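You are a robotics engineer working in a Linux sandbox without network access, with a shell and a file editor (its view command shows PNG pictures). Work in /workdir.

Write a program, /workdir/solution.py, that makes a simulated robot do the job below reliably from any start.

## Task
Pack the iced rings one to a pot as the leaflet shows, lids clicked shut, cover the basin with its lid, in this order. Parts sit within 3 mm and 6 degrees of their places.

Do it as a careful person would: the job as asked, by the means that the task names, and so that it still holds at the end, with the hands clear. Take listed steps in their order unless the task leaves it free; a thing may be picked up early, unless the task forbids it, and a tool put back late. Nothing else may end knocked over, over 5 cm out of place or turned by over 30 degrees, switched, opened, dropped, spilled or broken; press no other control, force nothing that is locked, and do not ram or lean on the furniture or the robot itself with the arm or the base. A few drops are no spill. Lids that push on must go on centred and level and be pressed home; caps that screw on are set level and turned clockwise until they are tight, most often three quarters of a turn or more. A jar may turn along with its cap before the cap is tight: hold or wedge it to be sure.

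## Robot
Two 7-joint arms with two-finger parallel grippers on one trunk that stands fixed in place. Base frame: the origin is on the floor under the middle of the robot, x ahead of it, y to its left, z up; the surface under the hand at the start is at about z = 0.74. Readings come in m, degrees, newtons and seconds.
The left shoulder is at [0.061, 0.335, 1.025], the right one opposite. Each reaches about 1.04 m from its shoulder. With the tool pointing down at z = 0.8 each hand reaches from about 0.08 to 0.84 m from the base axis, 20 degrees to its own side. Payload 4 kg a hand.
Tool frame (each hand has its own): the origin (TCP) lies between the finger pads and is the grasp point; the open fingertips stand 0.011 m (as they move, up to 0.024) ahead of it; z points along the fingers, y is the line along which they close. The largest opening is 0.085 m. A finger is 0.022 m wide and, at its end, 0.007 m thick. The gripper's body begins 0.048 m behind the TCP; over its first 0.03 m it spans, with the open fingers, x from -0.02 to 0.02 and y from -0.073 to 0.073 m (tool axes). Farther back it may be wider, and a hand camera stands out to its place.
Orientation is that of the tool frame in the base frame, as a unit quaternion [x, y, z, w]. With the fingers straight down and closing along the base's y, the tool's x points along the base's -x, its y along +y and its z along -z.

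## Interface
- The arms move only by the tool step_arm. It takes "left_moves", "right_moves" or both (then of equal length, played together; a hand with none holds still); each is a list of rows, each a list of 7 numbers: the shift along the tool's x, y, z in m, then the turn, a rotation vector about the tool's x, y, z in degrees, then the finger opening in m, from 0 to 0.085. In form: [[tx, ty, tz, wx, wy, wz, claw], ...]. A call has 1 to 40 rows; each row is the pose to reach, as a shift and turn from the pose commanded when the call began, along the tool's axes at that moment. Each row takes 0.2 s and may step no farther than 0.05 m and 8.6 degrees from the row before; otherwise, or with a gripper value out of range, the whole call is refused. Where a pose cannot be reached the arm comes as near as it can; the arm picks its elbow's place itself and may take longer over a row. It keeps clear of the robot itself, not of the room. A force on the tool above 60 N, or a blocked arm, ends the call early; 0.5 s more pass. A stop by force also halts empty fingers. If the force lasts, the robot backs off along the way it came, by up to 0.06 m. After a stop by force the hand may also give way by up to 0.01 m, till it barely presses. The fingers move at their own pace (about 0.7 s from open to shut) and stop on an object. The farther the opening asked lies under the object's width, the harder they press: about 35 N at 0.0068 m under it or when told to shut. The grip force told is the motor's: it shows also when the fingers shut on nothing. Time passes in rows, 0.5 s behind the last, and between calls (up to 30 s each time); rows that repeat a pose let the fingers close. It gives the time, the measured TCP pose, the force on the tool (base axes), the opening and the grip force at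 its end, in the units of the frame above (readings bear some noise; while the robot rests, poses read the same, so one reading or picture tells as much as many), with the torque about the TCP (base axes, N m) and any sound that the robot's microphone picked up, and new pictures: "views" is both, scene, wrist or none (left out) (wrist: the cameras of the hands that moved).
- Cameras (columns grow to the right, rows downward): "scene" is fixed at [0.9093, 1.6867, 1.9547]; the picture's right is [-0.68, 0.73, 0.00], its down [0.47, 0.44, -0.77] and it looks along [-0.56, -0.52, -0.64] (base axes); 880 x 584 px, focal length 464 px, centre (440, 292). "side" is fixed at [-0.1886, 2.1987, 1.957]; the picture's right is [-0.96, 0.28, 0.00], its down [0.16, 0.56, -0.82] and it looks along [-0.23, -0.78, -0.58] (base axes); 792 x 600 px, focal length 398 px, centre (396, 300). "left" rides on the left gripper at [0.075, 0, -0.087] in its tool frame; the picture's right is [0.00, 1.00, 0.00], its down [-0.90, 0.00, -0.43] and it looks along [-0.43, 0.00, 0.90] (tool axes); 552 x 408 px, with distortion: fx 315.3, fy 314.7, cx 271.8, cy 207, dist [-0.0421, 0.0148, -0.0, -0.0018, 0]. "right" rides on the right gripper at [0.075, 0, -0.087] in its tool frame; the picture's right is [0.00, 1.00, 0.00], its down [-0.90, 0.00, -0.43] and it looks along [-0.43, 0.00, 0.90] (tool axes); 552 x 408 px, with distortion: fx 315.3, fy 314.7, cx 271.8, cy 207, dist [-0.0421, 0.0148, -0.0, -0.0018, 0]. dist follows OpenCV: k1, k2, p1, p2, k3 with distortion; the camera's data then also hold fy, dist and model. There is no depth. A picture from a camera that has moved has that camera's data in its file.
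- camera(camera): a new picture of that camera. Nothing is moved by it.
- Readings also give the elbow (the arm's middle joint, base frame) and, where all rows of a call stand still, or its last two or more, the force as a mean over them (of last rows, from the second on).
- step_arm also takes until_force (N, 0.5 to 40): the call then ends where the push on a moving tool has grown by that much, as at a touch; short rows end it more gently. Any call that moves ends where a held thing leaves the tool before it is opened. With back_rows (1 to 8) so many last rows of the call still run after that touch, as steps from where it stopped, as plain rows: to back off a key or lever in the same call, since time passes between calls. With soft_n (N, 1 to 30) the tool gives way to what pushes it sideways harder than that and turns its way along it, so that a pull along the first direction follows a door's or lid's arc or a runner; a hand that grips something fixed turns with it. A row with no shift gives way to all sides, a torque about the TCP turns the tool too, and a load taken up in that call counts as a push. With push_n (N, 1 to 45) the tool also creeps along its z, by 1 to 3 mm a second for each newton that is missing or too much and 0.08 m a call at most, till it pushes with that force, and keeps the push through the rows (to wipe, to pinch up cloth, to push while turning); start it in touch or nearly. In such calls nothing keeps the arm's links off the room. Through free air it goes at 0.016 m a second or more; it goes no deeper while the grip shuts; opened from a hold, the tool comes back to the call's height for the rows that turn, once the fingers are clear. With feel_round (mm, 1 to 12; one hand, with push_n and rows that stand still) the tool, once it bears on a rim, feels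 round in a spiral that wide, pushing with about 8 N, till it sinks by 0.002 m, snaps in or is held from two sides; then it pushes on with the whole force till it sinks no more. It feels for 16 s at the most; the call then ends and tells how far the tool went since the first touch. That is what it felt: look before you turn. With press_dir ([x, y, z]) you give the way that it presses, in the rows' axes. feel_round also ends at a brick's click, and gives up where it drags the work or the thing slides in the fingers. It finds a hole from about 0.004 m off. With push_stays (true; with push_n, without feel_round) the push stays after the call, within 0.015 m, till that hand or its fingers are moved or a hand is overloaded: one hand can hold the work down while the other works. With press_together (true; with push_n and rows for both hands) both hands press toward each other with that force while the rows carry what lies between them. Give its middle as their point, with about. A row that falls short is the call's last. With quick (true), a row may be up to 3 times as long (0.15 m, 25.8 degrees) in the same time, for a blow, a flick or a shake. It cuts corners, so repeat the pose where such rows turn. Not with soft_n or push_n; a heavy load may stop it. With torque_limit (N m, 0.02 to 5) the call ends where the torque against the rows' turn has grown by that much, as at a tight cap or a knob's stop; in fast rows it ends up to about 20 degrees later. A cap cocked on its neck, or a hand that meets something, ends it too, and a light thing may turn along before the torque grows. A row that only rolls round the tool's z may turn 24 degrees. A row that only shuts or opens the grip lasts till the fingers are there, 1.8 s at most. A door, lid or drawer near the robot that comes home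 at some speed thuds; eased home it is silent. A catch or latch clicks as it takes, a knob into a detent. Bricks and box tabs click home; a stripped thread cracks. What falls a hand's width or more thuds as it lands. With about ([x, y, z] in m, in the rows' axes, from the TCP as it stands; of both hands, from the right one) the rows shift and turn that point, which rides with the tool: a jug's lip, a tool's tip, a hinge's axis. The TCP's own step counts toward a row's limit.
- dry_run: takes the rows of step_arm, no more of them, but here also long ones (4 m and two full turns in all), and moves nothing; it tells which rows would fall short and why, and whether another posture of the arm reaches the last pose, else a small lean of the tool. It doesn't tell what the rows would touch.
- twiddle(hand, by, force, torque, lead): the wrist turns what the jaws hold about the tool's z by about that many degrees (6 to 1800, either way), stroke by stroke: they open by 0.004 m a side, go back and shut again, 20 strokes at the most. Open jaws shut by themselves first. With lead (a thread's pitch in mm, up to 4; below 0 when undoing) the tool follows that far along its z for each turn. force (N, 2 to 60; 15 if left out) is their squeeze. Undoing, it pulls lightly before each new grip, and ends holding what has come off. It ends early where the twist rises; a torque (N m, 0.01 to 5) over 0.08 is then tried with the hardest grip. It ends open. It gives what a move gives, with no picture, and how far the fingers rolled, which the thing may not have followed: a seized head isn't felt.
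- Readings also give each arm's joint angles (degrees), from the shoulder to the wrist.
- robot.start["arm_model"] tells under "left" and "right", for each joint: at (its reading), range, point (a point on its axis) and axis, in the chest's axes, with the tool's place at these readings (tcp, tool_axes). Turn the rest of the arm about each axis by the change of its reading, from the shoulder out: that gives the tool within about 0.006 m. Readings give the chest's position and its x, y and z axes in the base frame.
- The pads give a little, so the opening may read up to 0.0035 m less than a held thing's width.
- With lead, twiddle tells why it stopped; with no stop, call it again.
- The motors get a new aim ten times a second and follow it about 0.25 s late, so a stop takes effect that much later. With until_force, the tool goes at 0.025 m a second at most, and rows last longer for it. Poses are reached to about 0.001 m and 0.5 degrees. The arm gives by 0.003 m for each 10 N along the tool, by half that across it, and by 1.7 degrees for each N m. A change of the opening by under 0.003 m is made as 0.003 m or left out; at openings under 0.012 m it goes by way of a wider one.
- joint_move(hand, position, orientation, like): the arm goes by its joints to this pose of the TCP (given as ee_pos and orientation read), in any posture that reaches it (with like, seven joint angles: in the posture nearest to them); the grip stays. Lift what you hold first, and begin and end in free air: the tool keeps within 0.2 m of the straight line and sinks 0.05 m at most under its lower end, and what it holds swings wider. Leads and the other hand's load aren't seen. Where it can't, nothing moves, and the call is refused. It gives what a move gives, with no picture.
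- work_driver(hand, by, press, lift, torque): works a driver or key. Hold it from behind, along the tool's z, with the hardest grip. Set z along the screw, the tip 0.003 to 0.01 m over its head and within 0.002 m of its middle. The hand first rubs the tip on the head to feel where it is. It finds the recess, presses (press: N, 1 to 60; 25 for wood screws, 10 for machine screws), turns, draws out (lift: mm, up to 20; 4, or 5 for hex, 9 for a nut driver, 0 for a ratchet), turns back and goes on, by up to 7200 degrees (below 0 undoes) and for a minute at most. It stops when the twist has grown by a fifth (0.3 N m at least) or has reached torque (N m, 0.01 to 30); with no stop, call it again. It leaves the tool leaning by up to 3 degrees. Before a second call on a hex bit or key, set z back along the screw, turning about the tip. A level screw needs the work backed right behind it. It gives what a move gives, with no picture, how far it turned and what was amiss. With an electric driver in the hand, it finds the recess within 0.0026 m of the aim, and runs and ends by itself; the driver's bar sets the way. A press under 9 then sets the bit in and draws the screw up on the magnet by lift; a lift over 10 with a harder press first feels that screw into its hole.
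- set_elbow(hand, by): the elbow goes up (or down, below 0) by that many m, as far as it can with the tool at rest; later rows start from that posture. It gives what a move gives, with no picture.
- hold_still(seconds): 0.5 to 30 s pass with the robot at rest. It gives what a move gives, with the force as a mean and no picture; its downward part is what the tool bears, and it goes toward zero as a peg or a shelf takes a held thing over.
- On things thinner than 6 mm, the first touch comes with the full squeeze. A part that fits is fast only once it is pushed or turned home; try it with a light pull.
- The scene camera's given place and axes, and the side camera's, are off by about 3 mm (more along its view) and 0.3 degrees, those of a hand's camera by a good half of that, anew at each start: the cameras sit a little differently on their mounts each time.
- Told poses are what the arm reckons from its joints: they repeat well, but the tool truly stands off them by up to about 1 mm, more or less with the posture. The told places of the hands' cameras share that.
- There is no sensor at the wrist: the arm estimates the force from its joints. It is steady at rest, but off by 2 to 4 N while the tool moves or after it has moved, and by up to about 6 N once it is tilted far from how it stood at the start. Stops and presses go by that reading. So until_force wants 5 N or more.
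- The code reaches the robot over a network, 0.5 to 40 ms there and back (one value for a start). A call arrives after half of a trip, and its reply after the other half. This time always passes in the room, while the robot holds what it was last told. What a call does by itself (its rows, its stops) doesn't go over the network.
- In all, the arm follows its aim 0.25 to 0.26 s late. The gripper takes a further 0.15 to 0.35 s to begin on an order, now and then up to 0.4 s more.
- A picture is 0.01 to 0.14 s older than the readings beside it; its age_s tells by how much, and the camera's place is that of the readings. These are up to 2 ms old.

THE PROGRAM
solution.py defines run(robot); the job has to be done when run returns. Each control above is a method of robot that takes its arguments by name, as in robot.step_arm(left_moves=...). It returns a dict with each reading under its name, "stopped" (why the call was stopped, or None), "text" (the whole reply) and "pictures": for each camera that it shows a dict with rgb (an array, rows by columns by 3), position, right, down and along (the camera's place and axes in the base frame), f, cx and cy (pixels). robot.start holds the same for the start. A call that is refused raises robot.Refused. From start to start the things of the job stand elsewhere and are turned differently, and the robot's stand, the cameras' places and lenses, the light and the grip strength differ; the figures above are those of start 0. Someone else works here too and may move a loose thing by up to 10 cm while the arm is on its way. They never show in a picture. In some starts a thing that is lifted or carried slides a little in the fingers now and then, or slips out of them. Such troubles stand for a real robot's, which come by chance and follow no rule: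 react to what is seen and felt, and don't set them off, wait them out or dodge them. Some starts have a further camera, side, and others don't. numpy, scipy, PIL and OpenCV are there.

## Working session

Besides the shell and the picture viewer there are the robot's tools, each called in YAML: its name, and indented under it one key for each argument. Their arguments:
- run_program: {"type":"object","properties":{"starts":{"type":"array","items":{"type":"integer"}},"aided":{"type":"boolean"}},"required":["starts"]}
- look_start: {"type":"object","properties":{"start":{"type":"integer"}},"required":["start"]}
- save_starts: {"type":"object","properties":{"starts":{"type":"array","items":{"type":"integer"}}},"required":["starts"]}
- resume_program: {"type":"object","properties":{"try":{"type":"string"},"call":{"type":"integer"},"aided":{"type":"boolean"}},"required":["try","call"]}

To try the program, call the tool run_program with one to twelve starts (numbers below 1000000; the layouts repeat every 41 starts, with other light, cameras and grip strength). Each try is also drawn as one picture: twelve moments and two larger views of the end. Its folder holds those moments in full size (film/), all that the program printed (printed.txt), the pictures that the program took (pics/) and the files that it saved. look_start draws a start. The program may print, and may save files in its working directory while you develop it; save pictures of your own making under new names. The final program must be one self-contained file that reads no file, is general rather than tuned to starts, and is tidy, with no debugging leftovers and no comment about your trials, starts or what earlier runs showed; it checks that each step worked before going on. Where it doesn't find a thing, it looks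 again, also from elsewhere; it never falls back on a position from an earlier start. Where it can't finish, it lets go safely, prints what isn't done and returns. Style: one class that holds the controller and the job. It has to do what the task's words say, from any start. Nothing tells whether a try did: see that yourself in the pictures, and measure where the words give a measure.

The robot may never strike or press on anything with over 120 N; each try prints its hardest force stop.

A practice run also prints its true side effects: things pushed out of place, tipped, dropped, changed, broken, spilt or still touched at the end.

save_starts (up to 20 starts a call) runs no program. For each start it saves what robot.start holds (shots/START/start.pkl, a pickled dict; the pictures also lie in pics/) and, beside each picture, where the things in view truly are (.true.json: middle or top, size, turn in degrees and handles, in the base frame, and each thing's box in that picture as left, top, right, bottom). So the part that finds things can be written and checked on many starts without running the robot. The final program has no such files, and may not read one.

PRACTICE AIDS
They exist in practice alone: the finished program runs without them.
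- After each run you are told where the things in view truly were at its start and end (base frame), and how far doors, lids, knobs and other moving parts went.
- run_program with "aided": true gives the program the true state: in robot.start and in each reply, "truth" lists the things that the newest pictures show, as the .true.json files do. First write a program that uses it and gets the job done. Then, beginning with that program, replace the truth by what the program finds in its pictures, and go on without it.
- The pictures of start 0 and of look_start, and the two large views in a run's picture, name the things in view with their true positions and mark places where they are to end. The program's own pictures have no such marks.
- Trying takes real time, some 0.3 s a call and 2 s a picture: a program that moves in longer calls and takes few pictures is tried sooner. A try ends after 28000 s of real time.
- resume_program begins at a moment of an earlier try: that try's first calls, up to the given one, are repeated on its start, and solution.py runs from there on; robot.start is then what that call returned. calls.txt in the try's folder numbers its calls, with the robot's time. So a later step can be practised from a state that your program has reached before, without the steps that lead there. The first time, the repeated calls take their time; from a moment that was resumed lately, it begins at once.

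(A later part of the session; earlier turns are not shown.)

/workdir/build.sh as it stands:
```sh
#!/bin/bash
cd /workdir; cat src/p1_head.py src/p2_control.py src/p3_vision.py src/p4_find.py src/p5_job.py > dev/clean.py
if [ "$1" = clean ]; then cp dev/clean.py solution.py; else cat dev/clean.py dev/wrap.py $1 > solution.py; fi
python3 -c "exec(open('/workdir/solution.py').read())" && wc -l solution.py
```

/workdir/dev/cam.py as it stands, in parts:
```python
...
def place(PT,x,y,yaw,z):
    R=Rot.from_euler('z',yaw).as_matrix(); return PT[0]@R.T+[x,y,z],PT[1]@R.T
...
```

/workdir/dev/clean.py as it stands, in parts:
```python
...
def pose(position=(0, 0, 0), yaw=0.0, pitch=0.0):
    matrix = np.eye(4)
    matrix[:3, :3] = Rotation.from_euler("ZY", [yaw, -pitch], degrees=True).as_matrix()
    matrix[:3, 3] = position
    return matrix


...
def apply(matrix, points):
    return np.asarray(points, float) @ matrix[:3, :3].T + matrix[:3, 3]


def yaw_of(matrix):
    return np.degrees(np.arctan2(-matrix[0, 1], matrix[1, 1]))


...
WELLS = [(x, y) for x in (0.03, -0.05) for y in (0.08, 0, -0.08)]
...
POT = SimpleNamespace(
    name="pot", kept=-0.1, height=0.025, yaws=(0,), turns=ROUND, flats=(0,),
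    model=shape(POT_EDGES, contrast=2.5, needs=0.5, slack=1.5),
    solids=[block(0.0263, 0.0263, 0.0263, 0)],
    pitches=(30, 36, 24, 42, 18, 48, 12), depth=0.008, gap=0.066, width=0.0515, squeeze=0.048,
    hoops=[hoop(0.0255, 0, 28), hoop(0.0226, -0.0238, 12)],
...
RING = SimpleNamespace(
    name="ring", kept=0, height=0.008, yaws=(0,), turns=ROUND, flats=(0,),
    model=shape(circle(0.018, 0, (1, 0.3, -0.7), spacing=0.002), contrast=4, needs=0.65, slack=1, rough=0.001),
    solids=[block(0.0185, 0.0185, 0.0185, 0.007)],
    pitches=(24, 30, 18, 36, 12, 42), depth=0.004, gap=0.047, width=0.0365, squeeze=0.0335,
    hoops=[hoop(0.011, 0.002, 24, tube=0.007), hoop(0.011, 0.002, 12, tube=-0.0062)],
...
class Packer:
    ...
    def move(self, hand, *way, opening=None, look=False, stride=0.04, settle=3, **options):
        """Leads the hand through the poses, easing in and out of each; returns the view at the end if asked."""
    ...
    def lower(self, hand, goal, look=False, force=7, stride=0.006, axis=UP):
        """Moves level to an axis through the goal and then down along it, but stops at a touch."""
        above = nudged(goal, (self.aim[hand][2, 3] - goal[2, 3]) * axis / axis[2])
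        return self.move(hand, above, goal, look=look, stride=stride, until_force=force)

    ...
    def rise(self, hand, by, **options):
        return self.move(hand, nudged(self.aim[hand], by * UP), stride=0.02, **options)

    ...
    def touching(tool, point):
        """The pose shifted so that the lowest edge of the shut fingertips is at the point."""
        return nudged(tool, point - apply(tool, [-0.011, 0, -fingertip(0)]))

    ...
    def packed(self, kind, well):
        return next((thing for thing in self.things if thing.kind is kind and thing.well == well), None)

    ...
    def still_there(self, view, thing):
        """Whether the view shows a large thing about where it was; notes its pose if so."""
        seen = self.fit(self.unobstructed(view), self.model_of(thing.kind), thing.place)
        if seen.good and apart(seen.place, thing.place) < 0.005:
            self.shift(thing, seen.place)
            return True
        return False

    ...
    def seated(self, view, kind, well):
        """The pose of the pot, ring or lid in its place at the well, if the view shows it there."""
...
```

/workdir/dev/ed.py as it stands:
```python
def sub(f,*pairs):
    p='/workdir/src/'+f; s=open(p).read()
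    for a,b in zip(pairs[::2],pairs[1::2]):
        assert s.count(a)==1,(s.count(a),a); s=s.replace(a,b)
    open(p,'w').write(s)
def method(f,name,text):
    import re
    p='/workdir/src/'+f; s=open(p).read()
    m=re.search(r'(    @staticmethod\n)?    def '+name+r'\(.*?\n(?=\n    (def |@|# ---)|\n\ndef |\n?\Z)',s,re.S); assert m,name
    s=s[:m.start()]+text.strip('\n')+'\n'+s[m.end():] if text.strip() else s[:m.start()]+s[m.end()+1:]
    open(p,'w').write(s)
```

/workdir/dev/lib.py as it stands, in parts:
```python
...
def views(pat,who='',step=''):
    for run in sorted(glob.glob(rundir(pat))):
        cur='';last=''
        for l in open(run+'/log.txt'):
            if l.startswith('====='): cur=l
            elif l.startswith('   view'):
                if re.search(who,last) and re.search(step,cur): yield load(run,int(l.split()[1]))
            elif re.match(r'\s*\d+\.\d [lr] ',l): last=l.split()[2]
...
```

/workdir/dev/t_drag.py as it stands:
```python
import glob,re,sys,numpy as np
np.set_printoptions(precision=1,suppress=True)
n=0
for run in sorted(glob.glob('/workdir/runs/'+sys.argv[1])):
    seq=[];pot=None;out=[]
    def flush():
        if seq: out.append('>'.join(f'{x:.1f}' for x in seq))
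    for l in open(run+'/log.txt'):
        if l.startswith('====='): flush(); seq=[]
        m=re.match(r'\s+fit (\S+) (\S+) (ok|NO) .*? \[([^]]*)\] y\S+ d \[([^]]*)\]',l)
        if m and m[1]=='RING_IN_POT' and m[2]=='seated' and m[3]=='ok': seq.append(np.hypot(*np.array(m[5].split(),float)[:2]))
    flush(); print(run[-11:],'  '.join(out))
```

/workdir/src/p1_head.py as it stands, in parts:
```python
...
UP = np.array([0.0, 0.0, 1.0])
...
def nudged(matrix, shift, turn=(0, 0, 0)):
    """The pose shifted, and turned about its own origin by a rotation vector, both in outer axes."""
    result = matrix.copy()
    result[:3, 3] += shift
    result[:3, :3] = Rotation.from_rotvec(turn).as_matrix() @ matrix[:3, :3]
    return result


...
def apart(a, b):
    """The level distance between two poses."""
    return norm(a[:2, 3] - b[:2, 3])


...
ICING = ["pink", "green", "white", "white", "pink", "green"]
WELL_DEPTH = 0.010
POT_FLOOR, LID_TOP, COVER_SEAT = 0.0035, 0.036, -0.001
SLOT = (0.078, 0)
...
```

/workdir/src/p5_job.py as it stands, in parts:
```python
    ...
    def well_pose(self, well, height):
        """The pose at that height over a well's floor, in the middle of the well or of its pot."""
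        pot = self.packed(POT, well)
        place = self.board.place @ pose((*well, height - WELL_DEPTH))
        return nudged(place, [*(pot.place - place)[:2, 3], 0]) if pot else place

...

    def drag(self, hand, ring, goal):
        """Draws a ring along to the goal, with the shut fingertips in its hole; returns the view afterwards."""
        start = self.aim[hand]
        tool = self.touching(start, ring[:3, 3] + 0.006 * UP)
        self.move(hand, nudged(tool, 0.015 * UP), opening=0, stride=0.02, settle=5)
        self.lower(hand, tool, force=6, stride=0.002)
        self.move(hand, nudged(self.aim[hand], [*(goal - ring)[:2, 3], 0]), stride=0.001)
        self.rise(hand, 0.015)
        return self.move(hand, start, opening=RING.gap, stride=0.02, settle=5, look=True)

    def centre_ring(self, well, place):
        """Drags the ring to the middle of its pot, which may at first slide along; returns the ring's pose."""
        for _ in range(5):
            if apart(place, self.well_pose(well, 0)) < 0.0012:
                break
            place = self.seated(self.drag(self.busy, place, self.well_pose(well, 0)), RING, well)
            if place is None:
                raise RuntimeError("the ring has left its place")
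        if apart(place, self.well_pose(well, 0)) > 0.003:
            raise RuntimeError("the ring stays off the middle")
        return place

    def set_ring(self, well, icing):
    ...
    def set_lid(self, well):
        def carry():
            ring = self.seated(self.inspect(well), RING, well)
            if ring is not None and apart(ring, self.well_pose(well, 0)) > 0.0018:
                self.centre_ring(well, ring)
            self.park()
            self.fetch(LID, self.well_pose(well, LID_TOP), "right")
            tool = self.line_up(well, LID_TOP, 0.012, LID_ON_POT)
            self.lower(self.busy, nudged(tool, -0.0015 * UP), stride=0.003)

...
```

```bash
cd /workdir; cat > dev/t_fin.py <<'E'
import sys; sys.path.insert(0,'/workdir/dev')
from lib import *
R=[]
for r in sorted(sum((glob.glob('/workdir/runs/'+a) for a in sys.argv[1:]),[])):
    rings={};pots={};board=None;est={}
    for P,w in views(r,who='(inspect|drag)',step='shut pot'):
        n=int(w.step.split()[-1]); well=WELLS[n-1]; P.still_there(w,P.board); T=P.seated(w,RING,well)
        if T is not None: est[n]=((T-P.packed(POT,well).place)[:2,3],(T-P.board.place@pose((*well,0)))[:2,3])
    k=0
    for P,w in views(r,step='sign|cover'):
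        k+=1
        if k>14: break
        for t in w.truth:
            if t['name']=='filling board': board=t
            for n,well in enumerate(WELLS,1):
                if norm(apply(P.board.place,(*well,0))[:2]-t['centre'][:2])<.01:
                    if t['name']=='iced ring': rings[n]=np.array(t['centre'][:2])
                    if t['name']=='biscuit pot': pots[n]=np.array(t['centre'][:2])
        yaw=yaw_of(P.board.place)
    for n in rings:
        if n in pots and board and n in est:
            nom=apply(pose(board['centre'],yaw),(*WELLS[n-1],0))[:2]
            R.append([*(rings[n]-pots[n]),*(pots[n]-nom),*(rings[n]-nom),*(est[n][0]-(rings[n]-pots[n])),*(est[n][1]-(rings[n]-nom))])
            if norm(R[-1][4:6])>.0022: print(r[-8:],n,(np.array(R[-1])*1e3).round(1))
R=np.array(R)*1e3; print(len(R))
for k,nm in enumerate(('ring-pot','pot-well','ring-well','err rp','err rw')):
    d=norm(R[:,2*k:2*k+2],axis=1); print(nm,R[:,2*k:2*k+2].mean(0).round(2),R[:,2*k:2*k+2].std(0).round(2),np.percentile(d,[50,75,90,97,100]).round(2))
E
python3 dev/t_fin.py '041*' '039*'
```

```text
start101 2 [-4.   0.   0.   0.  -4.   0.   0.7 -0.9 -0.1 -0.9]
start101 1 [-3.  -1.  -0.  -1.  -3.  -2.  -1.5 -0.6 -2.1 -0.2]
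start101 6 [-1.   1.  -1.  -0.  -2.   1.   0.  -0.1  0.6 -0.7]
start112 2 [ 1.   1.   1.   0.2  2.   1.2 -1.1 -0.4 -2.5 -0.3]
start113 4 [-1.   1.  -0.7  0.8 -1.7  1.8  0.3 -0.4  1.1 -2. ]
start113 1 [ 0.   1.  -0.6  1.5 -0.6  2.5 -0.1 -0.3  0.3 -1.2]
start114 3 [-2.   1.   0.3  0.5 -1.7  1.5  0.6 -1.   0.6 -0.9]
start115 1 [-2.   0.  -0.1  1.  -2.1  1.   0.8 -0.   0.9 -0.9]
start115 5 [-1.   0.  -1.1  0.6 -2.1  0.6 -0.3  0.1  1.3 -0.1]
start117 6 [-2.   2.   0.  -0.7 -2.   1.3  0.5 -1.2  0.9 -1. ]
start118 2 [ 0.   1.   1.   1.1  1.   2.1 -0.3 -0.3 -0.6 -1. ]
120
ring-pot [-0.42  0.06] [0.92 0.77] [1.   1.41 2.   2.24 4.  ]
pot-well [0.06 0.27] [0.65 0.64] [0.93 1.15 1.39 1.62 1.83]
ring-well [-0.36  0.33] [1.02 0.88] [1.09 1.7  2.16 2.42 4.  ]
err rp [-0.09  0.02] [0.58 0.47] [0.61 0.81 1.13 1.41 2.13]
err rw [-0.2  -0.04] [0.75 0.75] [0.85 1.24 1.63 2.16 2.66]
```

```bash
cd /workdir; python3 dev/t_drag.py '044*'; python3 dev/t_fin.py '041*' | tail -6; grep -A14 "===== shut pot 2" runs/044_start221/log.txt | grep -v "^   view" | sed -E "s/ +/ /g; s/ q \[[^]]*\] ey [-0-9.]*//" | cut -c1-170
```

```text
44_start212 3.0>2.0>0.7  1.2>0.6  1.8>1.2>1.2>0.9  2.1>1.4>1.0  0.6  1.3>0.5  1.0  0.2  0.2  1.0  0.9  1.2
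44_start213 0.6  1.0  1.3>1.1  0.9  0.9  3.1>1.6>1.2>1.1  0.8  0.4  1.7  0.5  0.9  1.7
44_start214 2.6>1.2  2.5>2.1>1.7>0.7  2.8>0.8  1.6>0.9  1.2>1.1  2.1>0.8  1.4  1.3  1.3  0.9>0.9  1.3  1.3
44_start215 2.9>1.7>1.4>0.5  1.2>1.2>1.1  0.2  1.0  1.5>1.6>1.7>1.1  1.7>1.7>1.0  1.0  1.2  0.9  0.4  1.0  0.4
44_start216 1.7>0.6  3.1>2.7>1.4>1.1  2.1>1.8>1.1  0.8  0.9  2.4>1.4>1.3>1.3>0.6  0.9  1.0  0.9  0.4  0.9  1.3
44_start217 2.7>1.6>1.5>0.3  0.9  3.4>1.5>1.1  0.6  0.8  2.6>0.9  0.6  0.6  1.1  0.2  1.1  1.2
44_start218 0.5  0.4  3.0>1.8>1.2  1.0  0.6  1.1  1.2>1.0  0.7  1.3  0.6  0.4  1.8>1.1
44_start219 0.1  3.1>1.7>1.0  0.9  0.1  0.3  2.2>1.7>0.2  0.3  0.5  0.1  0.1  1.1  0.9
44_start220 0.1  0.3  0.1  2.9>2.1>1.5>0.6  0.6  2.8>2.0>1.0  0.7  0.8  1.9>0.6  0.2  0.4  0.2
44_start221 1.1  2.2>1.8>1.4>1.2  0.9  1.5>1.4>1.0  1.1  0.2  1.0  1.4  0.3  0.9  1.4  0.9
44_start222 1.0  2.6>1.4>1.4>0.6  1.3>1.2>0.9  2.7>2.8>1.4>1.3>1.1  2.4>1.5>1.3>0.9  1.3>1.2>2.0>1.8>0.8  1.0  1.0  0.9  0.9  0.6  0.9>0.9>0.9
44_start223 1.6>1.6>1.7>1.6>1.3>0.9  0.4  0.7  0.8  0.8  1.5>1.4>0.6  0.5  0.4  1.1  1.2  0.7  1.1
72
ring-pot [-0.43  0.1 ] [0.86 0.75] [1.   1.41 2.   2.24 2.83]
pot-well [0.05 0.32] [0.65 0.63] [0.92 1.17 1.37 1.56 1.59]
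ring-well [-0.38  0.42] [0.99 0.88] [1.19 1.94 2.22 2.37 2.53]
err rp [-0.06 -0.01] [0.58 0.47] [0.6  0.81 1.16 1.41 1.78]
err rw [-0.15 -0.09] [0.78 0.76] [0.85 1.24 1.64 2.24 2.52]
===== shut pot 2 654
 732.2 r park>travel n18 p [ 0.5815 -0.001 1.0502] y25 pi10 e [ 1.5 -1. 0.2] 0.4 F [-0.5, -1.4, 0.3] w 0.0699 0.0 
 unfold left [-12 6 0 93 -2 72 12] [-12 6 0 93 -2 72 12] 0.7 None
 unfold right [ 59 46 68 57 -46 90 18] [ 81 28 99 94 -32 82 19] 2.3 None
 740.6 r set_lid>bring>carry>inspect>look>travel n24 p [0.752 0.0928 0.8457] y32 pi40 e [ 1.7 -2.1 -2.3] 0.6 F [-1.7, 0.6, -0.2] w 0.0851 0.0 
 fit BOARD still_there ok sup 0.94 sh 0.51 [0.7201 0.0961 0.757 ] y-3.1 d [-0.3 0.2 0. ] 
 fit POT see_pot ok sup 0.75 sh 1.00 [0.7499 0.0949 0.772 ] y-3.1 d [-0.1 -0.2 0. ] 
 fit RING_IN_POT seated ok sup 1.00 sh 1.00 [0.7497 0.0963 0.7585] y-3.1 d [-0.2 1.4 0. ] 
 744.6 r set_lid>bring>carry>park>travel n17 p [ 0.5798 -0.0011 1.05 ] y25 pi10 e [-0.2 -1.1 0. ] 0.3 F [0.0, 1.3, 0.5] w 0.0851 0.1 
 plan right lid [ 0.711 -0.23 ] yaw 10 pitch 36 clear 12.7 tilt 0 spin 10 z 0.760 t 0.1
 unfold left [-12 6 0 93 -2 72 12] [-12 6 0 93 -2 72 12] 0.8 None
 unfold right [ 61 47 71 58 -47 89 18] [ 81 28 98 93 -31 82 19] 2.3 None
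 751.8 r set_lid>bring>carry>fetch>travel n18 p [ 0.7091 -0.2304 0.8488] y10 pi36 e [ 0.9 -0.3 0.8] 0.3 F [-1.8, -1.1, 0.6] w 0.0704 0.1 
```

```bash
cd /workdir; mkdir -p bak/b31; cp src/*.py bak/b31/; cat > /tmp/e.py <<'E'
import sys; sys.path.insert(0,'/workdir/dev')
from ed import *
method('p5_job.py','drag','''    def drag(self, hand, ring, goal):
        """Draws a ring along to the goal, with the shut fingertips in its hole; returns the view afterwards."""
        start = self.aim[hand]
        tool = self.touching(start, ring[:3, 3] + 0.006 * UP)
        way = (goal - ring)[:2, 3] * (1 + HOLE_PLAY / apart(goal, ring))
        self.move(hand, nudged(tool, 0.015 * UP), opening=0, stride=0.02, settle=5)
        self.lower(hand, tool, force=6, stride=0.002)
        self.move(hand, nudged(self.aim[hand], [*way, 0]), stride=0.001)
        self.rise(hand, 0.015)
        return self.move(hand, start, opening=RING.gap, stride=0.02, settle=5, look=True)
''')
method('p5_job.py','centre_ring','''    def centre_ring(self, well, place):
        """Drags the ring to the middle of its well and its pot, which may slide along; returns the ring's pose."""
        for tolerance in (0.0011, 0.0011, 0.0011, 0.0013, 0.0016, 0.0022):
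            pot = self.well_pose(well, 0)
            middle = nudged(pot, (apply(self.board.place, (*well, 0)) - pot[:3, 3]) / 2)
            if apart(place, middle) < tolerance:
                return place
            place = self.seated(self.drag(self.busy, place, middle), RING, well)
            if place is None:
                raise RuntimeError("the ring has left its place")
        raise RuntimeError("the ring stays off the middle")
''')
sub('p5_job.py','''            if ring is not None and apart(ring, self.well_pose(well, 0)) > 0.0018:
''','''            if ring is not None:
''')
sub('p1_head.py','''WELL_DEPTH = 0.010
''','''WELL_DEPTH, HOLE_PLAY = 0.010, 0.0004
''')
E
python3 /tmp/e.py; ./build.sh
```

```text
1519 solution.py
```

run_program:
  starts: [224,225,226,227,228,229,230,231,232,233,234,235]
  aided: true

```text
start 224: the program ran to its end; ended at 1238 s after 419 calls; force stops 0; side effects: none; picture: runs/045_start224/film.png
truly, at the start (base frame, m): filling board middle [0.726, -0.058, 0.748], turned -90.0 degrees; biscuit pot middle [0.481, -0.286, 0.756], turned -92.0 degrees; iced ring middle [0.715, 0.297, 0.75], turned -87.0 degrees; biscuit pot middle [0.479, -0.372, 0.756], turned -92.0 degrees; iced ring middle [0.608, 0.351, 0.75], turned -37.0 degrees; biscuit pot middle [0.461, -0.472, 0.756], turned -42.0 degrees; iced ring middle [0.663, 0.294, 0.75], turned 13.0 degrees; biscuit pot middle [0.56, -0.288, 0.756], turned -92.0 degrees; iced ring middle [0.764, 0.359, 0.75], turned 63.0 degrees; biscuit pot middle [0.558, -0.374, 0.756], turned -92.0 degrees; iced ring middle [0.611, 0.291, 0.75], turned 113.0 degrees; biscuit pot middle [0.555, -0.46, 0.756], turned -92.0 degrees; iced ring middle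 [0.712, 0.357, 0.75], turned 163.0 degrees; flavour sign middle [0.779, -0.381, 0.774], turned -92.0 degrees; pot lid middle [0.639, -0.29, 0.752], turned -92.0 degrees; pot lid middle [0.637, -0.376, 0.752], turned -92.0 degrees
truly, at the end (base frame, m): filling board middle [0.726, -0.058, 0.748], turned -90.0 degrees; biscuit pot middle [0.676, 0.022, 0.759], turned -102.0 degrees; iced ring middle [0.675, -0.056, 0.758], turned -71.0 degrees; biscuit pot middle [0.675, -0.057, 0.759], turned -31.0 degrees; iced ring middle [0.754, -0.058, 0.758], turned -86.0 degrees; biscuit pot middle [0.676, -0.137, 0.759], turned -22.0 degrees; iced ring middle [0.676, 0.023, 0.758], turned 33.0 degrees; biscuit pot middle [0.756, -0.137, 0.759], turned -82.0 degrees; iced ring middle [0.754, -0.138, 0.758], turned 3.0 degrees; biscuit pot middle [0.756, -0.057, 0.759], turned -71.0 degrees; iced ring middle [0.755, 0.022, 0.758], turned 120.0 degrees; biscuit pot middle [0.756, 0.022, 0.759], turned -52.0 degrees; iced ring middle [0.676, -0.138, 0.758], turned 69.0 degrees; flavour sign middle [0.804, -0.057, 0.777], turned -91.0 degrees; pot lid middle [0.675, -0.058, 0.775], turned -102.0 degrees; pot lid middle [0.756, -0.057, 0.774], turned -89.0 degrees
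shut pot 2: the lid is not where it was
The job is done.

start 225: the program ran to its end; ended at 1170 s after 399 calls; force stops 0; side effects: none; picture: runs/045_start225/film.png
truly, at the start (base frame, m): filling board middle [0.776, 0.004, 0.748], turned -90.0 degrees; biscuit pot middle [0.51, -0.265, 0.756], turned -87.0 degrees; iced ring middle [0.66, 0.329, 0.75], turned -118.0 degrees; biscuit pot middle [0.514, -0.351, 0.756], turned -87.0 degrees; iced ring middle [0.597, 0.431, 0.75], turned -68.0 degrees; biscuit pot middle [0.519, -0.437, 0.756], turned -87.0 degrees; iced ring middle [0.614, 0.354, 0.75], turned -18.0 degrees; biscuit pot middle [0.589, -0.261, 0.756], turned -87.0 degrees; iced ring middle [0.734, 0.357, 0.75], turned 32.0 degrees; biscuit pot middle [0.593, -0.347, 0.756], turned -87.0 degrees; iced ring middle [0.568, 0.379, 0.75], turned 82.0 degrees; biscuit pot middle [0.598, -0.433, 0.756], turned -87.0 degrees; iced ring middle [0.688, 0.382, 0.75], turned 132.0 degrees; flavour sign middle [0.814, -0.336, 0.774], turned -87.0 degrees; pot lid middle [0.668, -0.257, 0.752], turned -87.0 degrees; pot lid middle [0.672, -0.343, 0.752], turned -87.0 degrees
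truly, at the end (base frame, m): filling board middle [0.776, 0.004, 0.748], turned -90.0 degrees; biscuit pot middle [0.727, 0.004, 0.759], turned -77.0 degrees; iced ring middle [0.727, 0.003, 0.758], turned 152.0 degrees; biscuit pot middle [0.726, -0.077, 0.759], turned -78.0 degrees; iced ring middle [0.805, 0.003, 0.758], turned -78.0 degrees; biscuit pot middle [0.727, 0.084, 0.759], turned -47.0 degrees; iced ring middle [0.727, 0.084, 0.758], turned -95.0 degrees; iced ring middle [0.805, -0.076, 0.758], turned 1.0 degrees; biscuit pot middle [0.806, 0.004, 0.759], turned -67.0 degrees; iced ring middle [0.806, 0.084, 0.758], turned 114.0 degrees; biscuit pot middle [0.807, 0.084, 0.759], turned -48.0 degrees; iced ring middle [0.727, -0.076, 0.758], turned 77.0 degrees; flavour sign middle [0.854, 0.003, 0.777], turned -90.0 degrees; pot lid middle [0.727, 0.004, 0.774], turned -88.0 degrees; pot lid middle [0.805, 0.004, 0.775], turned -67.0 degrees; pot lid middle [0.806, -0.076, 0.775], turned -47.0 degrees
shut pot 6: the lid is not where it was
The job is done.

start 226: the program ran to its end; ended at 1144 s after 392 calls; force stops 0; side effects: none; picture: runs/045_start226/film.png
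truly, at the start (base frame, m): filling board middle [0.616, 0.029, 0.748], turned -89.0 degrees; biscuit pot middle [0.37, -0.2, 0.756], turned -87.0 degrees; iced ring middle [0.647, 0.397, 0.75], turned -84.0 degrees; biscuit pot middle [0.375, -0.286, 0.756], turned -87.0 degrees; iced ring middle [0.537, 0.446, 0.75], turned -34.0 degrees; biscuit pot middle [0.38, -0.372, 0.756], turned -87.0 degrees; iced ring middle [0.595, 0.392, 0.75], turned 16.0 degrees; biscuit pot middle [0.449, -0.196, 0.756], turned -87.0 degrees; iced ring middle [0.692, 0.463, 0.75], turned 66.0 degrees; biscuit pot middle [0.454, -0.281, 0.756], turned -87.0 degrees; iced ring middle [0.543, 0.387, 0.75], turned 116.0 degrees; biscuit pot middle [0.459, -0.367, 0.756], turned -87.0 degrees; iced ring middle [0.641, 0.457, 0.75], turned 166.0 degrees; flavour sign middle [0.674, -0.268, 0.774], turned -87.0 degrees; pot lid middle [0.527, -0.191, 0.752], turned -87.0 degrees; pot lid middle [0.533, -0.277, 0.752], turned -87.0 degrees
truly, at the end (base frame, m): filling board middle [0.616, 0.029, 0.748], turned -89.0 degrees; biscuit pot middle [0.565, 0.107, 0.759], turned -6.0 degrees; iced ring middle [0.565, 0.028, 0.758], turned -74.0 degrees; biscuit pot middle [0.566, 0.027, 0.759], turned -136.0 degrees; iced ring middle [0.644, 0.028, 0.758], turned -103.0 degrees; biscuit pot middle [0.567, -0.052, 0.759], turned 28.0 degrees; iced ring middle [0.564, 0.107, 0.758], turned 26.0 degrees; biscuit pot middle [0.645, 0.108, 0.759], turned -25.0 degrees; iced ring middle [0.647, -0.051, 0.758], turned 8.0 degrees; biscuit pot middle [0.645, 0.029, 0.759], turned -66.0 degrees; iced ring middle [0.645, 0.11, 0.758], turned 114.0 degrees; biscuit pot middle [0.648, -0.051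, 0.759], turned -66.0 degrees; iced ring middle [0.567, -0.052, 0.758], turned 75.0 degrees; flavour sign middle [0.694, 0.03, 0.777], turned -89.0 degrees; pot lid middle [0.645, 0.029, 0.775], turned -86.0 degrees; pot lid middle [0.648, -0.05, 0.775], turned -46.0 degrees
The job is done.

start 227: the program ran to its end; ended at 1133 s after 394 calls; force stops 0; side effects: none; picture: runs/045_start227/film.png
truly, at the start (base frame, m): filling board middle [0.715, 0.135, 0.748], turned -90.0 degrees; biscuit pot middle [0.468, -0.104, 0.756], turned -89.0 degrees; iced ring middle [0.656, 0.539, 0.75], turned 83.0 degrees; biscuit pot middle [0.47, -0.19, 0.756], turned -89.0 degrees; iced ring middle [0.752, 0.467, 0.75], turned 133.0 degrees; biscuit pot middle [0.472, -0.276, 0.756], turned -89.0 degrees; iced ring middle [0.707, 0.533, 0.75], turned -177.0 degrees; biscuit pot middle [0.547, -0.102, 0.756], turned -89.0 degrees; iced ring middle [0.597, 0.486, 0.75], turned -127.0 degrees; biscuit pot middle [0.549, -0.188, 0.756], turned -89.0 degrees; iced ring middle [0.759, 0.526, 0.75], turned -77.0 degrees; biscuit pot middle [0.551, -0.274, 0.756], turned -89.0 degrees; iced ring middle [0.649, 0.479, 0.75], turned -27.0 degrees; flavour sign middle [0.77, -0.183, 0.774], turned -89.0 degrees; pot lid middle [0.626, -0.1, 0.752], turned -89.0 degrees; pot lid middle [0.628, -0.186, 0.752], turned -89.0 degrees
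truly, at the end (base frame, m): filling board middle [0.715, 0.135, 0.748], turned -90.0 degrees; biscuit pot middle [0.745, 0.136, 0.759], turned -89.0 degrees; iced ring middle [0.665, 0.135, 0.758], turned 16.0 degrees; biscuit pot middle [0.666, 0.136, 0.759], turned -39.0 degrees; iced ring middle [0.745, 0.135, 0.758], turned 145.0 degrees; biscuit pot middle [0.666, 0.055, 0.759], turned -87.0 degrees; iced ring middle [0.664, 0.215, 0.758], turned 129.0 degrees; biscuit pot middle [0.665, 0.215, 0.759], turned -78.0 degrees; iced ring middle [0.746, 0.055, 0.758], turned -119.0 degrees; biscuit pot middle [0.745, 0.054, 0.759], turned -78.0 degrees; iced ring middle [0.747, 0.216, 0.758], turned -116.0 degrees; biscuit pot middle [0.745, 0.215, 0.759], turned -59.0 degrees; iced ring middle [0.668, 0.056, 0.758], turned -7.0 degrees; flavour sign middle [0.793, 0.136, 0.777], turned -90.0 degrees; pot lid middle [0.746, 0.054, 0.775], turned -89.0 degrees; pot lid middle [0.746, 0.136, 0.775], turned -69.0 degrees
The job is done.

start 228: the program ran to its end; ended at 1145 s after 394 calls; force stops 0; side effects: none; picture: runs/045_start228/film.png
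truly, at the start (base frame, m): filling board middle [0.777, 0.121, 0.748], turned -89.0 degrees; biscuit pot middle [0.509, -0.105, 0.756], turned -87.0 degrees; iced ring middle [0.606, 0.506, 0.75], turned 105.0 degrees; biscuit pot middle [0.513, -0.191, 0.756], turned -87.0 degrees; iced ring middle [0.722, 0.475, 0.75], turned 155.0 degrees; biscuit pot middle [0.518, -0.277, 0.756], turned -87.0 degrees; iced ring middle [0.657, 0.52, 0.75], turned -155.0 degrees; biscuit pot middle [0.588, -0.101, 0.756], turned -87.0 degrees; iced ring middle [0.571, 0.435, 0.75], turned -105.0 degrees; biscuit pot middle [0.592, -0.187, 0.756], turned -87.0 degrees; iced ring middle [0.707, 0.533, 0.75], turned -55.0 degrees; biscuit pot middle [0.597, -0.273, 0.756], turned -87.0 degrees; iced ring middle [0.621, 0.448, 0.75], turned -5.0 degrees; flavour sign middle [0.813, -0.175, 0.774], turned -87.0 degrees; pot lid middle [0.667, -0.097, 0.752], turned -87.0 degrees; pot lid middle [0.671, -0.183, 0.752], turned -87.0 degrees
truly, at the end (base frame, m): filling board middle [0.777, 0.121, 0.748], turned -89.0 degrees; biscuit pot middle [0.807, 0.122, 0.759], turned -86.0 degrees; iced ring middle [0.726, 0.12, 0.758], turned 12.0 degrees; biscuit pot middle [0.807, 0.042, 0.759], turned -75.0 degrees; iced ring middle [0.806, 0.123, 0.758], turned 146.0 degrees; biscuit pot middle [0.725, 0.199, 0.759], turned -56.0 degrees; iced ring middle [0.725, 0.2, 0.758], turned 134.0 degrees; biscuit pot middle [0.726, 0.12, 0.759], turned -80.0 degrees; iced ring middle [0.807, 0.043, 0.758], turned -117.0 degrees; biscuit pot middle [0.728, 0.04, 0.759], turned -75.0 degrees; iced ring middle [0.804, 0.203, 0.758], turned -106.0 degrees; biscuit pot middle [0.805, 0.202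, 0.759], turned -66.0 degrees; iced ring middle [0.728, 0.04, 0.758], turned -6.0 degrees; flavour sign middle [0.855, 0.122, 0.777], turned -89.0 degrees; pot lid middle [0.808, 0.042, 0.775], turned -86.0 degrees; pot lid middle [0.807, 0.122, 0.774], turned -67.0 degrees
The job is done.

start 229: the program ran to its end; ended at 1183 s after 415 calls; force stops 0; side effects: none; picture: runs/045_start229/film.png
truly, at the start (base frame, m): filling board middle [0.675, 0.026, 0.748], turned -88.0 degrees; biscuit pot middle [0.418, -0.191, 0.756], turned -87.0 degrees; iced ring middle [0.57, 0.425, 0.75], turned 4.0 degrees; biscuit pot middle [0.423, -0.277, 0.756], turned -87.0 degrees; iced ring middle [0.518, 0.317, 0.75], turned 54.0 degrees; biscuit pot middle [0.428, -0.363, 0.756], turned -87.0 degrees; iced ring middle [0.574, 0.373, 0.75], turned 104.0 degrees; biscuit pot middle [0.497, -0.187, 0.756], turned -87.0 degrees; iced ring middle [0.506, 0.472, 0.75], turned 154.0 degrees; biscuit pot middle [0.502, -0.273, 0.756], turned -87.0 degrees; iced ring middle [0.578, 0.321, 0.75], turned -156.0 degrees; biscuit pot middle [0.507, -0.359, 0.756], turned -87.0 degrees; iced ring middle [0.51, 0.42, 0.75], turned -106.0 degrees; flavour sign middle [0.722, -0.26, 0.774], turned -87.0 degrees; pot lid middle [0.576, -0.183, 0.752], turned -87.0 degrees; pot lid middle [0.581, -0.268, 0.752], turned -87.0 degrees
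truly, at the end (base frame, m): filling board middle [0.675, 0.026, 0.748], turned -88.0 degrees; biscuit pot middle [0.622, 0.104, 0.759], turned -114.0 degrees; iced ring middle [0.624, 0.025, 0.758], turned 7.0 degrees; biscuit pot middle [0.625, 0.025, 0.759], turned -66.0 degrees; iced ring middle [0.705, 0.027, 0.758], turned 38.0 degrees; biscuit pot middle [0.628, -0.055, 0.759], turned -65.0 degrees; iced ring middle [0.622, 0.104, 0.758], turned 78.0 degrees; biscuit pot middle [0.707, -0.054, 0.759], turned -105.0 degrees; iced ring middle [0.706, -0.054, 0.758], turned 83.0 degrees; biscuit pot middle [0.705, 0.028, 0.759], turned -35.0 degrees; iced ring middle [0.702, 0.108, 0.758], turned -123.0 degrees; biscuit pot middle [0.702, 0.107, 0.759], turned -64.0 degrees; iced ring middle [0.627, -0.055, 0.758], turned -153.0 degrees; flavour sign middle [0.753, 0.029, 0.777], turned -89.0 degrees; pot lid middle [0.707, -0.053, 0.775], turned -95.0 degrees; pot lid middle [0.702, 0.107, 0.774], turned -66.0 degrees
set pot 1: the pot is not where it was
The job is done.

start 230: the program ran to its end; ended at 1226 s after 428 calls; force stops 0; side effects: none; picture: runs/045_start230/film.png
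truly, at the start (base frame, m): filling board middle [0.715, 0.035, 0.748], turned -90.0 degrees; biscuit pot middle [0.464, -0.211, 0.756], turned -89.0 degrees; iced ring middle [0.659, 0.33, 0.75], turned -175.0 degrees; biscuit pot middle [0.466, -0.297, 0.756], turned -89.0 degrees; iced ring middle [0.71, 0.438, 0.75], turned -125.0 degrees; biscuit pot middle [0.453, -0.394, 0.756], turned 125.0 degrees; iced ring middle [0.655, 0.382, 0.75], turned -75.0 degrees; biscuit pot middle [0.543, -0.21, 0.756], turned -89.0 degrees; iced ring middle [0.723, 0.283, 0.75], turned -25.0 degrees; biscuit pot middle [0.545, -0.296, 0.756], turned -89.0 degrees; iced ring middle [0.651, 0.434, 0.75], turned 25.0 degrees; biscuit pot middle [0.547, -0.382, 0.756], turned -89.0 degrees; iced ring middle [0.719, 0.335, 0.75], turned 75.0 degrees; flavour sign middle [0.766, -0.291, 0.774], turned -89.0 degrees; pot lid middle [0.622, -0.208, 0.752], turned -89.0 degrees; pot lid middle [0.624, -0.294, 0.752], turned -89.0 degrees
truly, at the end (base frame, m): filling board middle [0.715, 0.035, 0.748], turned -90.0 degrees; biscuit pot middle [0.665, 0.116, 0.759], turned -97.0 degrees; iced ring middle [0.665, 0.034, 0.758], turned 156.0 degrees; biscuit pot middle [0.666, -0.044, 0.759], turned -70.0 degrees; iced ring middle [0.745, 0.035, 0.758], turned 155.0 degrees; biscuit pot middle [0.665, 0.035, 0.759], turned 164.0 degrees; iced ring middle [0.666, 0.116, 0.758], turned -90.0 degrees; biscuit pot middle [0.744, 0.116, 0.759], turned -69.0 degrees; iced ring middle [0.746, -0.044, 0.758], turned 6.0 degrees; biscuit pot middle [0.746, -0.044, 0.759], turned -69.0 degrees; iced ring middle [0.744, 0.115, 0.758], turned -34.0 degrees; biscuit pot middle [0.745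, 0.034, 0.759], turned -49.0 degrees; iced ring middle [0.667, -0.044, 0.758], turned 44.0 degrees; flavour sign middle [0.793, 0.036, 0.777], turned -90.0 degrees; pot lid middle [0.746, -0.044, 0.775], turned -90.0 degrees; pot lid middle [0.745, 0.034, 0.774], turned -58.0 degrees
shut pot 6: the load has left the fingers
The job is done.

start 231: the program ran to its end; ended at 1211 s after 418 calls; force stops 0; side effects: none; picture: runs/045_start231/film.png
truly, at the start (base frame, m): filling board middle [0.62, 0.074, 0.748], turned -93.0 degrees; biscuit pot middle [0.376, -0.149, 0.756], turned -87.0 degrees; iced ring middle [0.525, 0.498, 0.75], turned 47.0 degrees; biscuit pot middle [0.381, -0.235, 0.756], turned -87.0 degrees; iced ring middle [0.56, 0.383, 0.75], turned 97.0 degrees; biscuit pot middle [0.386, -0.32, 0.756], turned -87.0 degrees; iced ring middle [0.563, 0.462, 0.75], turned 147.0 degrees; biscuit pot middle [0.455, -0.144, 0.756], turned -87.0 degrees; iced ring middle [0.446, 0.49, 0.75], turned -163.0 degrees; biscuit pot middle [0.46, -0.23, 0.756], turned -87.0 degrees; iced ring middle [0.601, 0.427, 0.75], turned -113.0 degrees; biscuit pot middle [0.471, -0.338, 0.756], turned -75.0 degrees; iced ring middle [0.484, 0.455, 0.75], turned -63.0 degrees; flavour sign middle [0.68, -0.217, 0.774], turned -87.0 degrees; pot lid middle [0.534, -0.14, 0.752], turned -87.0 degrees; pot lid middle [0.538, -0.225, 0.752], turned -87.0 degrees
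truly, at the end (base frame, m): filling board middle [0.62, 0.074, 0.748], turned -93.0 degrees; biscuit pot middle [0.573, 0.157, 0.759], turned -69.0 degrees; iced ring middle [0.57, 0.077, 0.758], turned 15.0 degrees; biscuit pot middle [0.57, 0.077, 0.759], turned 1.0 degrees; iced ring middle [0.65, 0.072, 0.758], turned 143.0 degrees; biscuit pot middle [0.566, -0.004, 0.759], turned 21.0 degrees; iced ring middle [0.573, 0.157, 0.758], turned 113.0 degrees; biscuit pot middle [0.654, 0.152, 0.759], turned -49.0 degrees; iced ring middle [0.646, -0.007, 0.758], turned -139.0 degrees; biscuit pot middle [0.65, 0.072, 0.759], turned -40.0 degrees; iced ring middle [0.653, 0.153, 0.758], turned -107.0 degrees; biscuit pot middle [0.646, -0.008, 0.759], turned -7.0 degrees; iced ring middle [0.565, -0.003, 0.758], turned -139.0 degrees; flavour sign middle [0.698, 0.071, 0.777], turned -93.0 degrees; pot lid middle [0.646, -0.008, 0.775], turned -90.0 degrees; pot lid middle [0.65, 0.072, 0.775], turned -60.0 degrees
cover the basin: the basin lid is not where it was
The job is done.

start 232: the program ran to its end; ended at 1158 s after 391 calls; force stops 0; side effects: none; picture: runs/045_start232/film.png
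truly, at the start (base frame, m): filling board middle [0.73, -0.076, 0.748], turned -90.0 degrees; biscuit pot middle [0.465, -0.29, 0.756], turned -87.0 degrees; iced ring middle [0.644, 0.254, 0.75], turned -85.0 degrees; biscuit pot middle [0.457, -0.38, 0.756], turned 178.0 degrees; iced ring middle [0.535, 0.305, 0.75], turned -35.0 degrees; biscuit pot middle [0.473, -0.462, 0.756], turned -87.0 degrees; iced ring middle [0.592, 0.249, 0.75], turned 15.0 degrees; biscuit pot middle [0.544, -0.287, 0.756], turned -87.0 degrees; iced ring middle [0.691, 0.318, 0.75], turned 65.0 degrees; biscuit pot middle [0.548, -0.372, 0.756], turned -87.0 degrees; iced ring middle [0.54, 0.245, 0.75], turned 115.0 degrees; biscuit pot middle [0.552, -0.458, 0.756], turned -87.0 degrees; iced ring middle [0.639, 0.313, 0.75], turned 165.0 degrees; flavour sign middle [0.769, -0.363, 0.774], turned -87.0 degrees; pot lid middle [0.623, -0.283, 0.752], turned -87.0 degrees; pot lid middle [0.627, -0.369, 0.752], turned -87.0 degrees
truly, at the end (base frame, m): filling board middle [0.73, -0.076, 0.748], turned -90.0 degrees; biscuit pot middle [0.679, -0.156, 0.759], turned -117.0 degrees; iced ring middle [0.68, -0.075, 0.758], turned -75.0 degrees; biscuit pot middle [0.68, -0.075, 0.759], turned -124.0 degrees; iced ring middle [0.759, -0.077, 0.758], turned -84.0 degrees; biscuit pot middle [0.681, 0.004, 0.759], turned -37.0 degrees; iced ring middle [0.681, 0.004, 0.758], turned 37.0 degrees; biscuit pot middle [0.76, -0.077, 0.759], turned -78.0 degrees; biscuit pot middle [0.759, -0.156, 0.759], turned -76.0 degrees; iced ring middle [0.762, 0.005, 0.758], turned 114.0 degrees; biscuit pot middle [0.761, 0.004, 0.759], turned -48.0 degrees; iced ring middle [0.68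, -0.156, 0.758], turned 70.0 degrees; flavour sign middle [0.808, -0.077, 0.777], turned -90.0 degrees; pot lid middle [0.681, 0.004, 0.774], turned -90.0 degrees; pot lid middle [0.76, -0.077, 0.775], turned -60.0 degrees; pot lid middle [0.76, -0.156, 0.775], turned -57.0 degrees
set pot 5: the pot is not where it was
The job is done.

start 233: the program ran to its end; ended at 1136 s after 396 calls; force stops 0; side effects: none; picture: runs/045_start233/film.png
truly, at the start (base frame, m): filling board middle [0.723, 0.074, 0.748], turned -94.0 degrees; biscuit pot middle [0.446, -0.148, 0.756], turned -13.0 degrees; iced ring middle [0.679, 0.48, 0.75], turned 26.0 degrees; biscuit pot middle [0.475, -0.245, 0.756], turned -88.0 degrees; iced ring middle [0.67, 0.36, 0.75], turned 76.0 degrees; biscuit pot middle [0.465, -0.354, 0.756], turned 45.0 degrees; iced ring middle [0.702, 0.433, 0.75], turned 126.0 degrees; biscuit pot middle [0.538, -0.166, 0.756], turned 62.0 degrees; iced ring middle [0.603, 0.501, 0.75], turned 176.0 degrees; biscuit pot middle [0.554, -0.242, 0.756], turned -88.0 degrees; iced ring middle [0.724, 0.387, 0.75], turned -134.0 degrees; biscuit pot middle [0.556, -0.328, 0.756], turned -88.0 degrees; iced ring middle [0.625, 0.454, 0.75], turned -84.0 degrees; flavour sign middle [0.774, -0.236, 0.774], turned -88.0 degrees; pot lid middle [0.63, -0.154, 0.752], turned -88.0 degrees; pot lid middle [0.632, -0.24, 0.752], turned -88.0 degrees
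truly, at the end (base frame, m): filling board middle [0.724, 0.074, 0.748], turned -94.0 degrees; biscuit pot middle [0.679, 0.157, 0.759], turned -7.0 degrees; iced ring middle [0.674, 0.077, 0.758], turned 16.0 degrees; biscuit pot middle [0.674, 0.077, 0.759], turned -33.0 degrees; iced ring middle [0.754, 0.073, 0.758], turned 134.0 degrees; biscuit pot middle [0.668, -0.004, 0.759], turned 77.0 degrees; iced ring middle [0.679, 0.158, 0.758], turned 121.0 degrees; biscuit pot middle [0.758, 0.152, 0.759], turned 78.0 degrees; iced ring middle [0.749, -0.009, 0.758], turned 92.0 degrees; biscuit pot middle [0.754, 0.073, 0.759], turned -72.0 degrees; iced ring middle [0.758, 0.153, 0.758], turned -120.0 degrees; biscuit pot middle [0.749, -0.008, 0.759], turned -62.0 degrees; iced ring middle [0.669, -0.004, 0.758], turned -138.0 degrees; flavour sign middle [0.801, 0.069, 0.777], turned -94.0 degrees; pot lid middle [0.749, -0.008, 0.775], turned -90.0 degrees; pot lid middle [0.759, 0.152, 0.775], turned -62.0 degrees
The job is done.

start 234: the program ran to its end; ended at 1097 s after 368 calls; force stops 0; side effects: none; picture: runs/045_start234/film.png
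truly, at the start (base frame, m): filling board middle [0.719, -0.011, 0.748], turned -89.0 degrees; biscuit pot middle [0.48, -0.228, 0.756], turned -96.0 degrees; iced ring middle [0.548, 0.357, 0.75], turned 79.0 degrees; biscuit pot middle [0.448, -0.302, 0.756], turned 106.0 degrees; iced ring middle [0.639, 0.278, 0.75], turned 129.0 degrees; biscuit pot middle [0.451, -0.424, 0.756], turned -145.0 degrees; iced ring middle [0.599, 0.347, 0.75], turned 179.0 degrees; biscuit pot middle [0.559, -0.237, 0.756], turned -96.0 degrees; iced ring middle [0.486, 0.307, 0.75], turned -131.0 degrees; biscuit pot middle [0.55, -0.322, 0.756], turned -96.0 degrees; iced ring middle [0.65, 0.337, 0.75], turned -81.0 degrees; biscuit pot middle [0.541, -0.408, 0.756], turned -96.0 degrees; iced ring middle [0.537, 0.298, 0.75], turned -31.0 degrees; flavour sign middle [0.769, -0.346, 0.774], turned -96.0 degrees; pot lid middle [0.637, -0.245, 0.752], turned -96.0 degrees; pot lid middle [0.628, -0.331, 0.752], turned -96.0 degrees
truly, at the end (base frame, m): filling board middle [0.719, -0.011, 0.748], turned -89.0 degrees; biscuit pot middle [0.668, 0.069, 0.759], turned -74.0 degrees; iced ring middle [0.669, -0.011, 0.758], turned 14.0 degrees; biscuit pot middle [0.671, -0.092, 0.759], turned 148.0 degrees; iced ring middle [0.749, -0.008, 0.758], turned 137.0 degrees; biscuit pot middle [0.668, -0.011, 0.759], turned -143.0 degrees; iced ring middle [0.667, 0.069, 0.758], turned 106.0 degrees; biscuit pot middle [0.746, 0.07, 0.759], turned -75.0 degrees; iced ring middle [0.749, -0.09, 0.758], turned -133.0 degrees; biscuit pot middle [0.75, -0.091, 0.759], turned -75.0 degrees; iced ring middle [0.747, 0.071, 0.758], turned -123.0 degrees; biscuit pot middle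 [0.749, -0.009, 0.759], turned -60.0 degrees; iced ring middle [0.67, -0.093, 0.758], turned -9.0 degrees; flavour sign middle [0.796, -0.009, 0.777], turned -88.0 degrees; pot lid middle [0.749, -0.091, 0.775], turned -95.0 degrees; pot lid middle [0.749, -0.009, 0.775], turned -80.0 degrees
The job is done.

start 235: the program ran to its end; ended at 1236 s after 425 calls; force stops 0; side effects: none; picture: runs/045_start235/film.png
truly, at the start (base frame, m): filling board middle [0.617, 0.075, 0.748], turned -89.0 degrees; biscuit pot middle [0.383, -0.153, 0.756], turned -91.0 degrees; iced ring middle [0.567, 0.44, 0.75], turned 1.0 degrees; biscuit pot middle [0.382, -0.239, 0.756], turned -91.0 degrees; iced ring middle [0.508, 0.335, 0.75], turned 51.0 degrees; biscuit pot middle [0.381, -0.325, 0.756], turned -91.0 degrees; iced ring middle [0.568, 0.388, 0.75], turned 101.0 degrees; biscuit pot middle [0.462, -0.154, 0.756], turned -91.0 degrees; iced ring middle [0.506, 0.491, 0.75], turned 151.0 degrees; biscuit pot middle [0.461, -0.24, 0.756], turned -91.0 degrees; iced ring middle [0.568, 0.336, 0.75], turned -159.0 degrees; biscuit pot middle [0.46, -0.326, 0.756], turned -91.0 degrees; iced ring middle [0.507, 0.439, 0.75], turned -109.0 degrees; flavour sign middle [0.682, -0.243, 0.774], turned -91.0 degrees; pot lid middle [0.541, -0.155, 0.752], turned -91.0 degrees; pot lid middle [0.54, -0.241, 0.752], turned -91.0 degrees
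truly, at the end (base frame, m): filling board middle [0.617, 0.075, 0.748], turned -89.0 degrees; biscuit pot middle [0.565, 0.154, 0.759], turned -81.0 degrees; iced ring middle [0.567, 0.075, 0.758], turned -73.0 degrees; biscuit pot middle [0.567, 0.074, 0.759], turned -130.0 degrees; iced ring middle [0.648, 0.075, 0.758], turned 48.0 degrees; biscuit pot middle [0.569, -0.007, 0.759], turned 1.0 degrees; iced ring middle [0.565, 0.154, 0.758], turned 87.0 degrees; biscuit pot middle [0.646, 0.156, 0.759], turned -49.0 degrees; iced ring middle [0.649, -0.004, 0.758], turned 172.0 degrees; biscuit pot middle [0.648, 0.076, 0.759], turned -104.0 degrees; iced ring middle [0.645, 0.156, 0.758], turned -120.0 degrees; biscuit pot middle [0.65, -0.004, 0.759], turned -63.0 degrees; iced ring middle [0.568, -0.007, 0.758], turned -144.0 degrees; flavour sign middle [0.695, 0.077, 0.777], turned -88.0 degrees; pot lid middle [0.65, -0.004, 0.775], turned -90.0 degrees; pot lid middle [0.648, 0.075, 0.775], turned -69.0 degrees
set pot 6: the load has left the fingers
fill pot 3: something is in the way at the ring
fill pot 3: something is in the way at the ring
The job is done.
```

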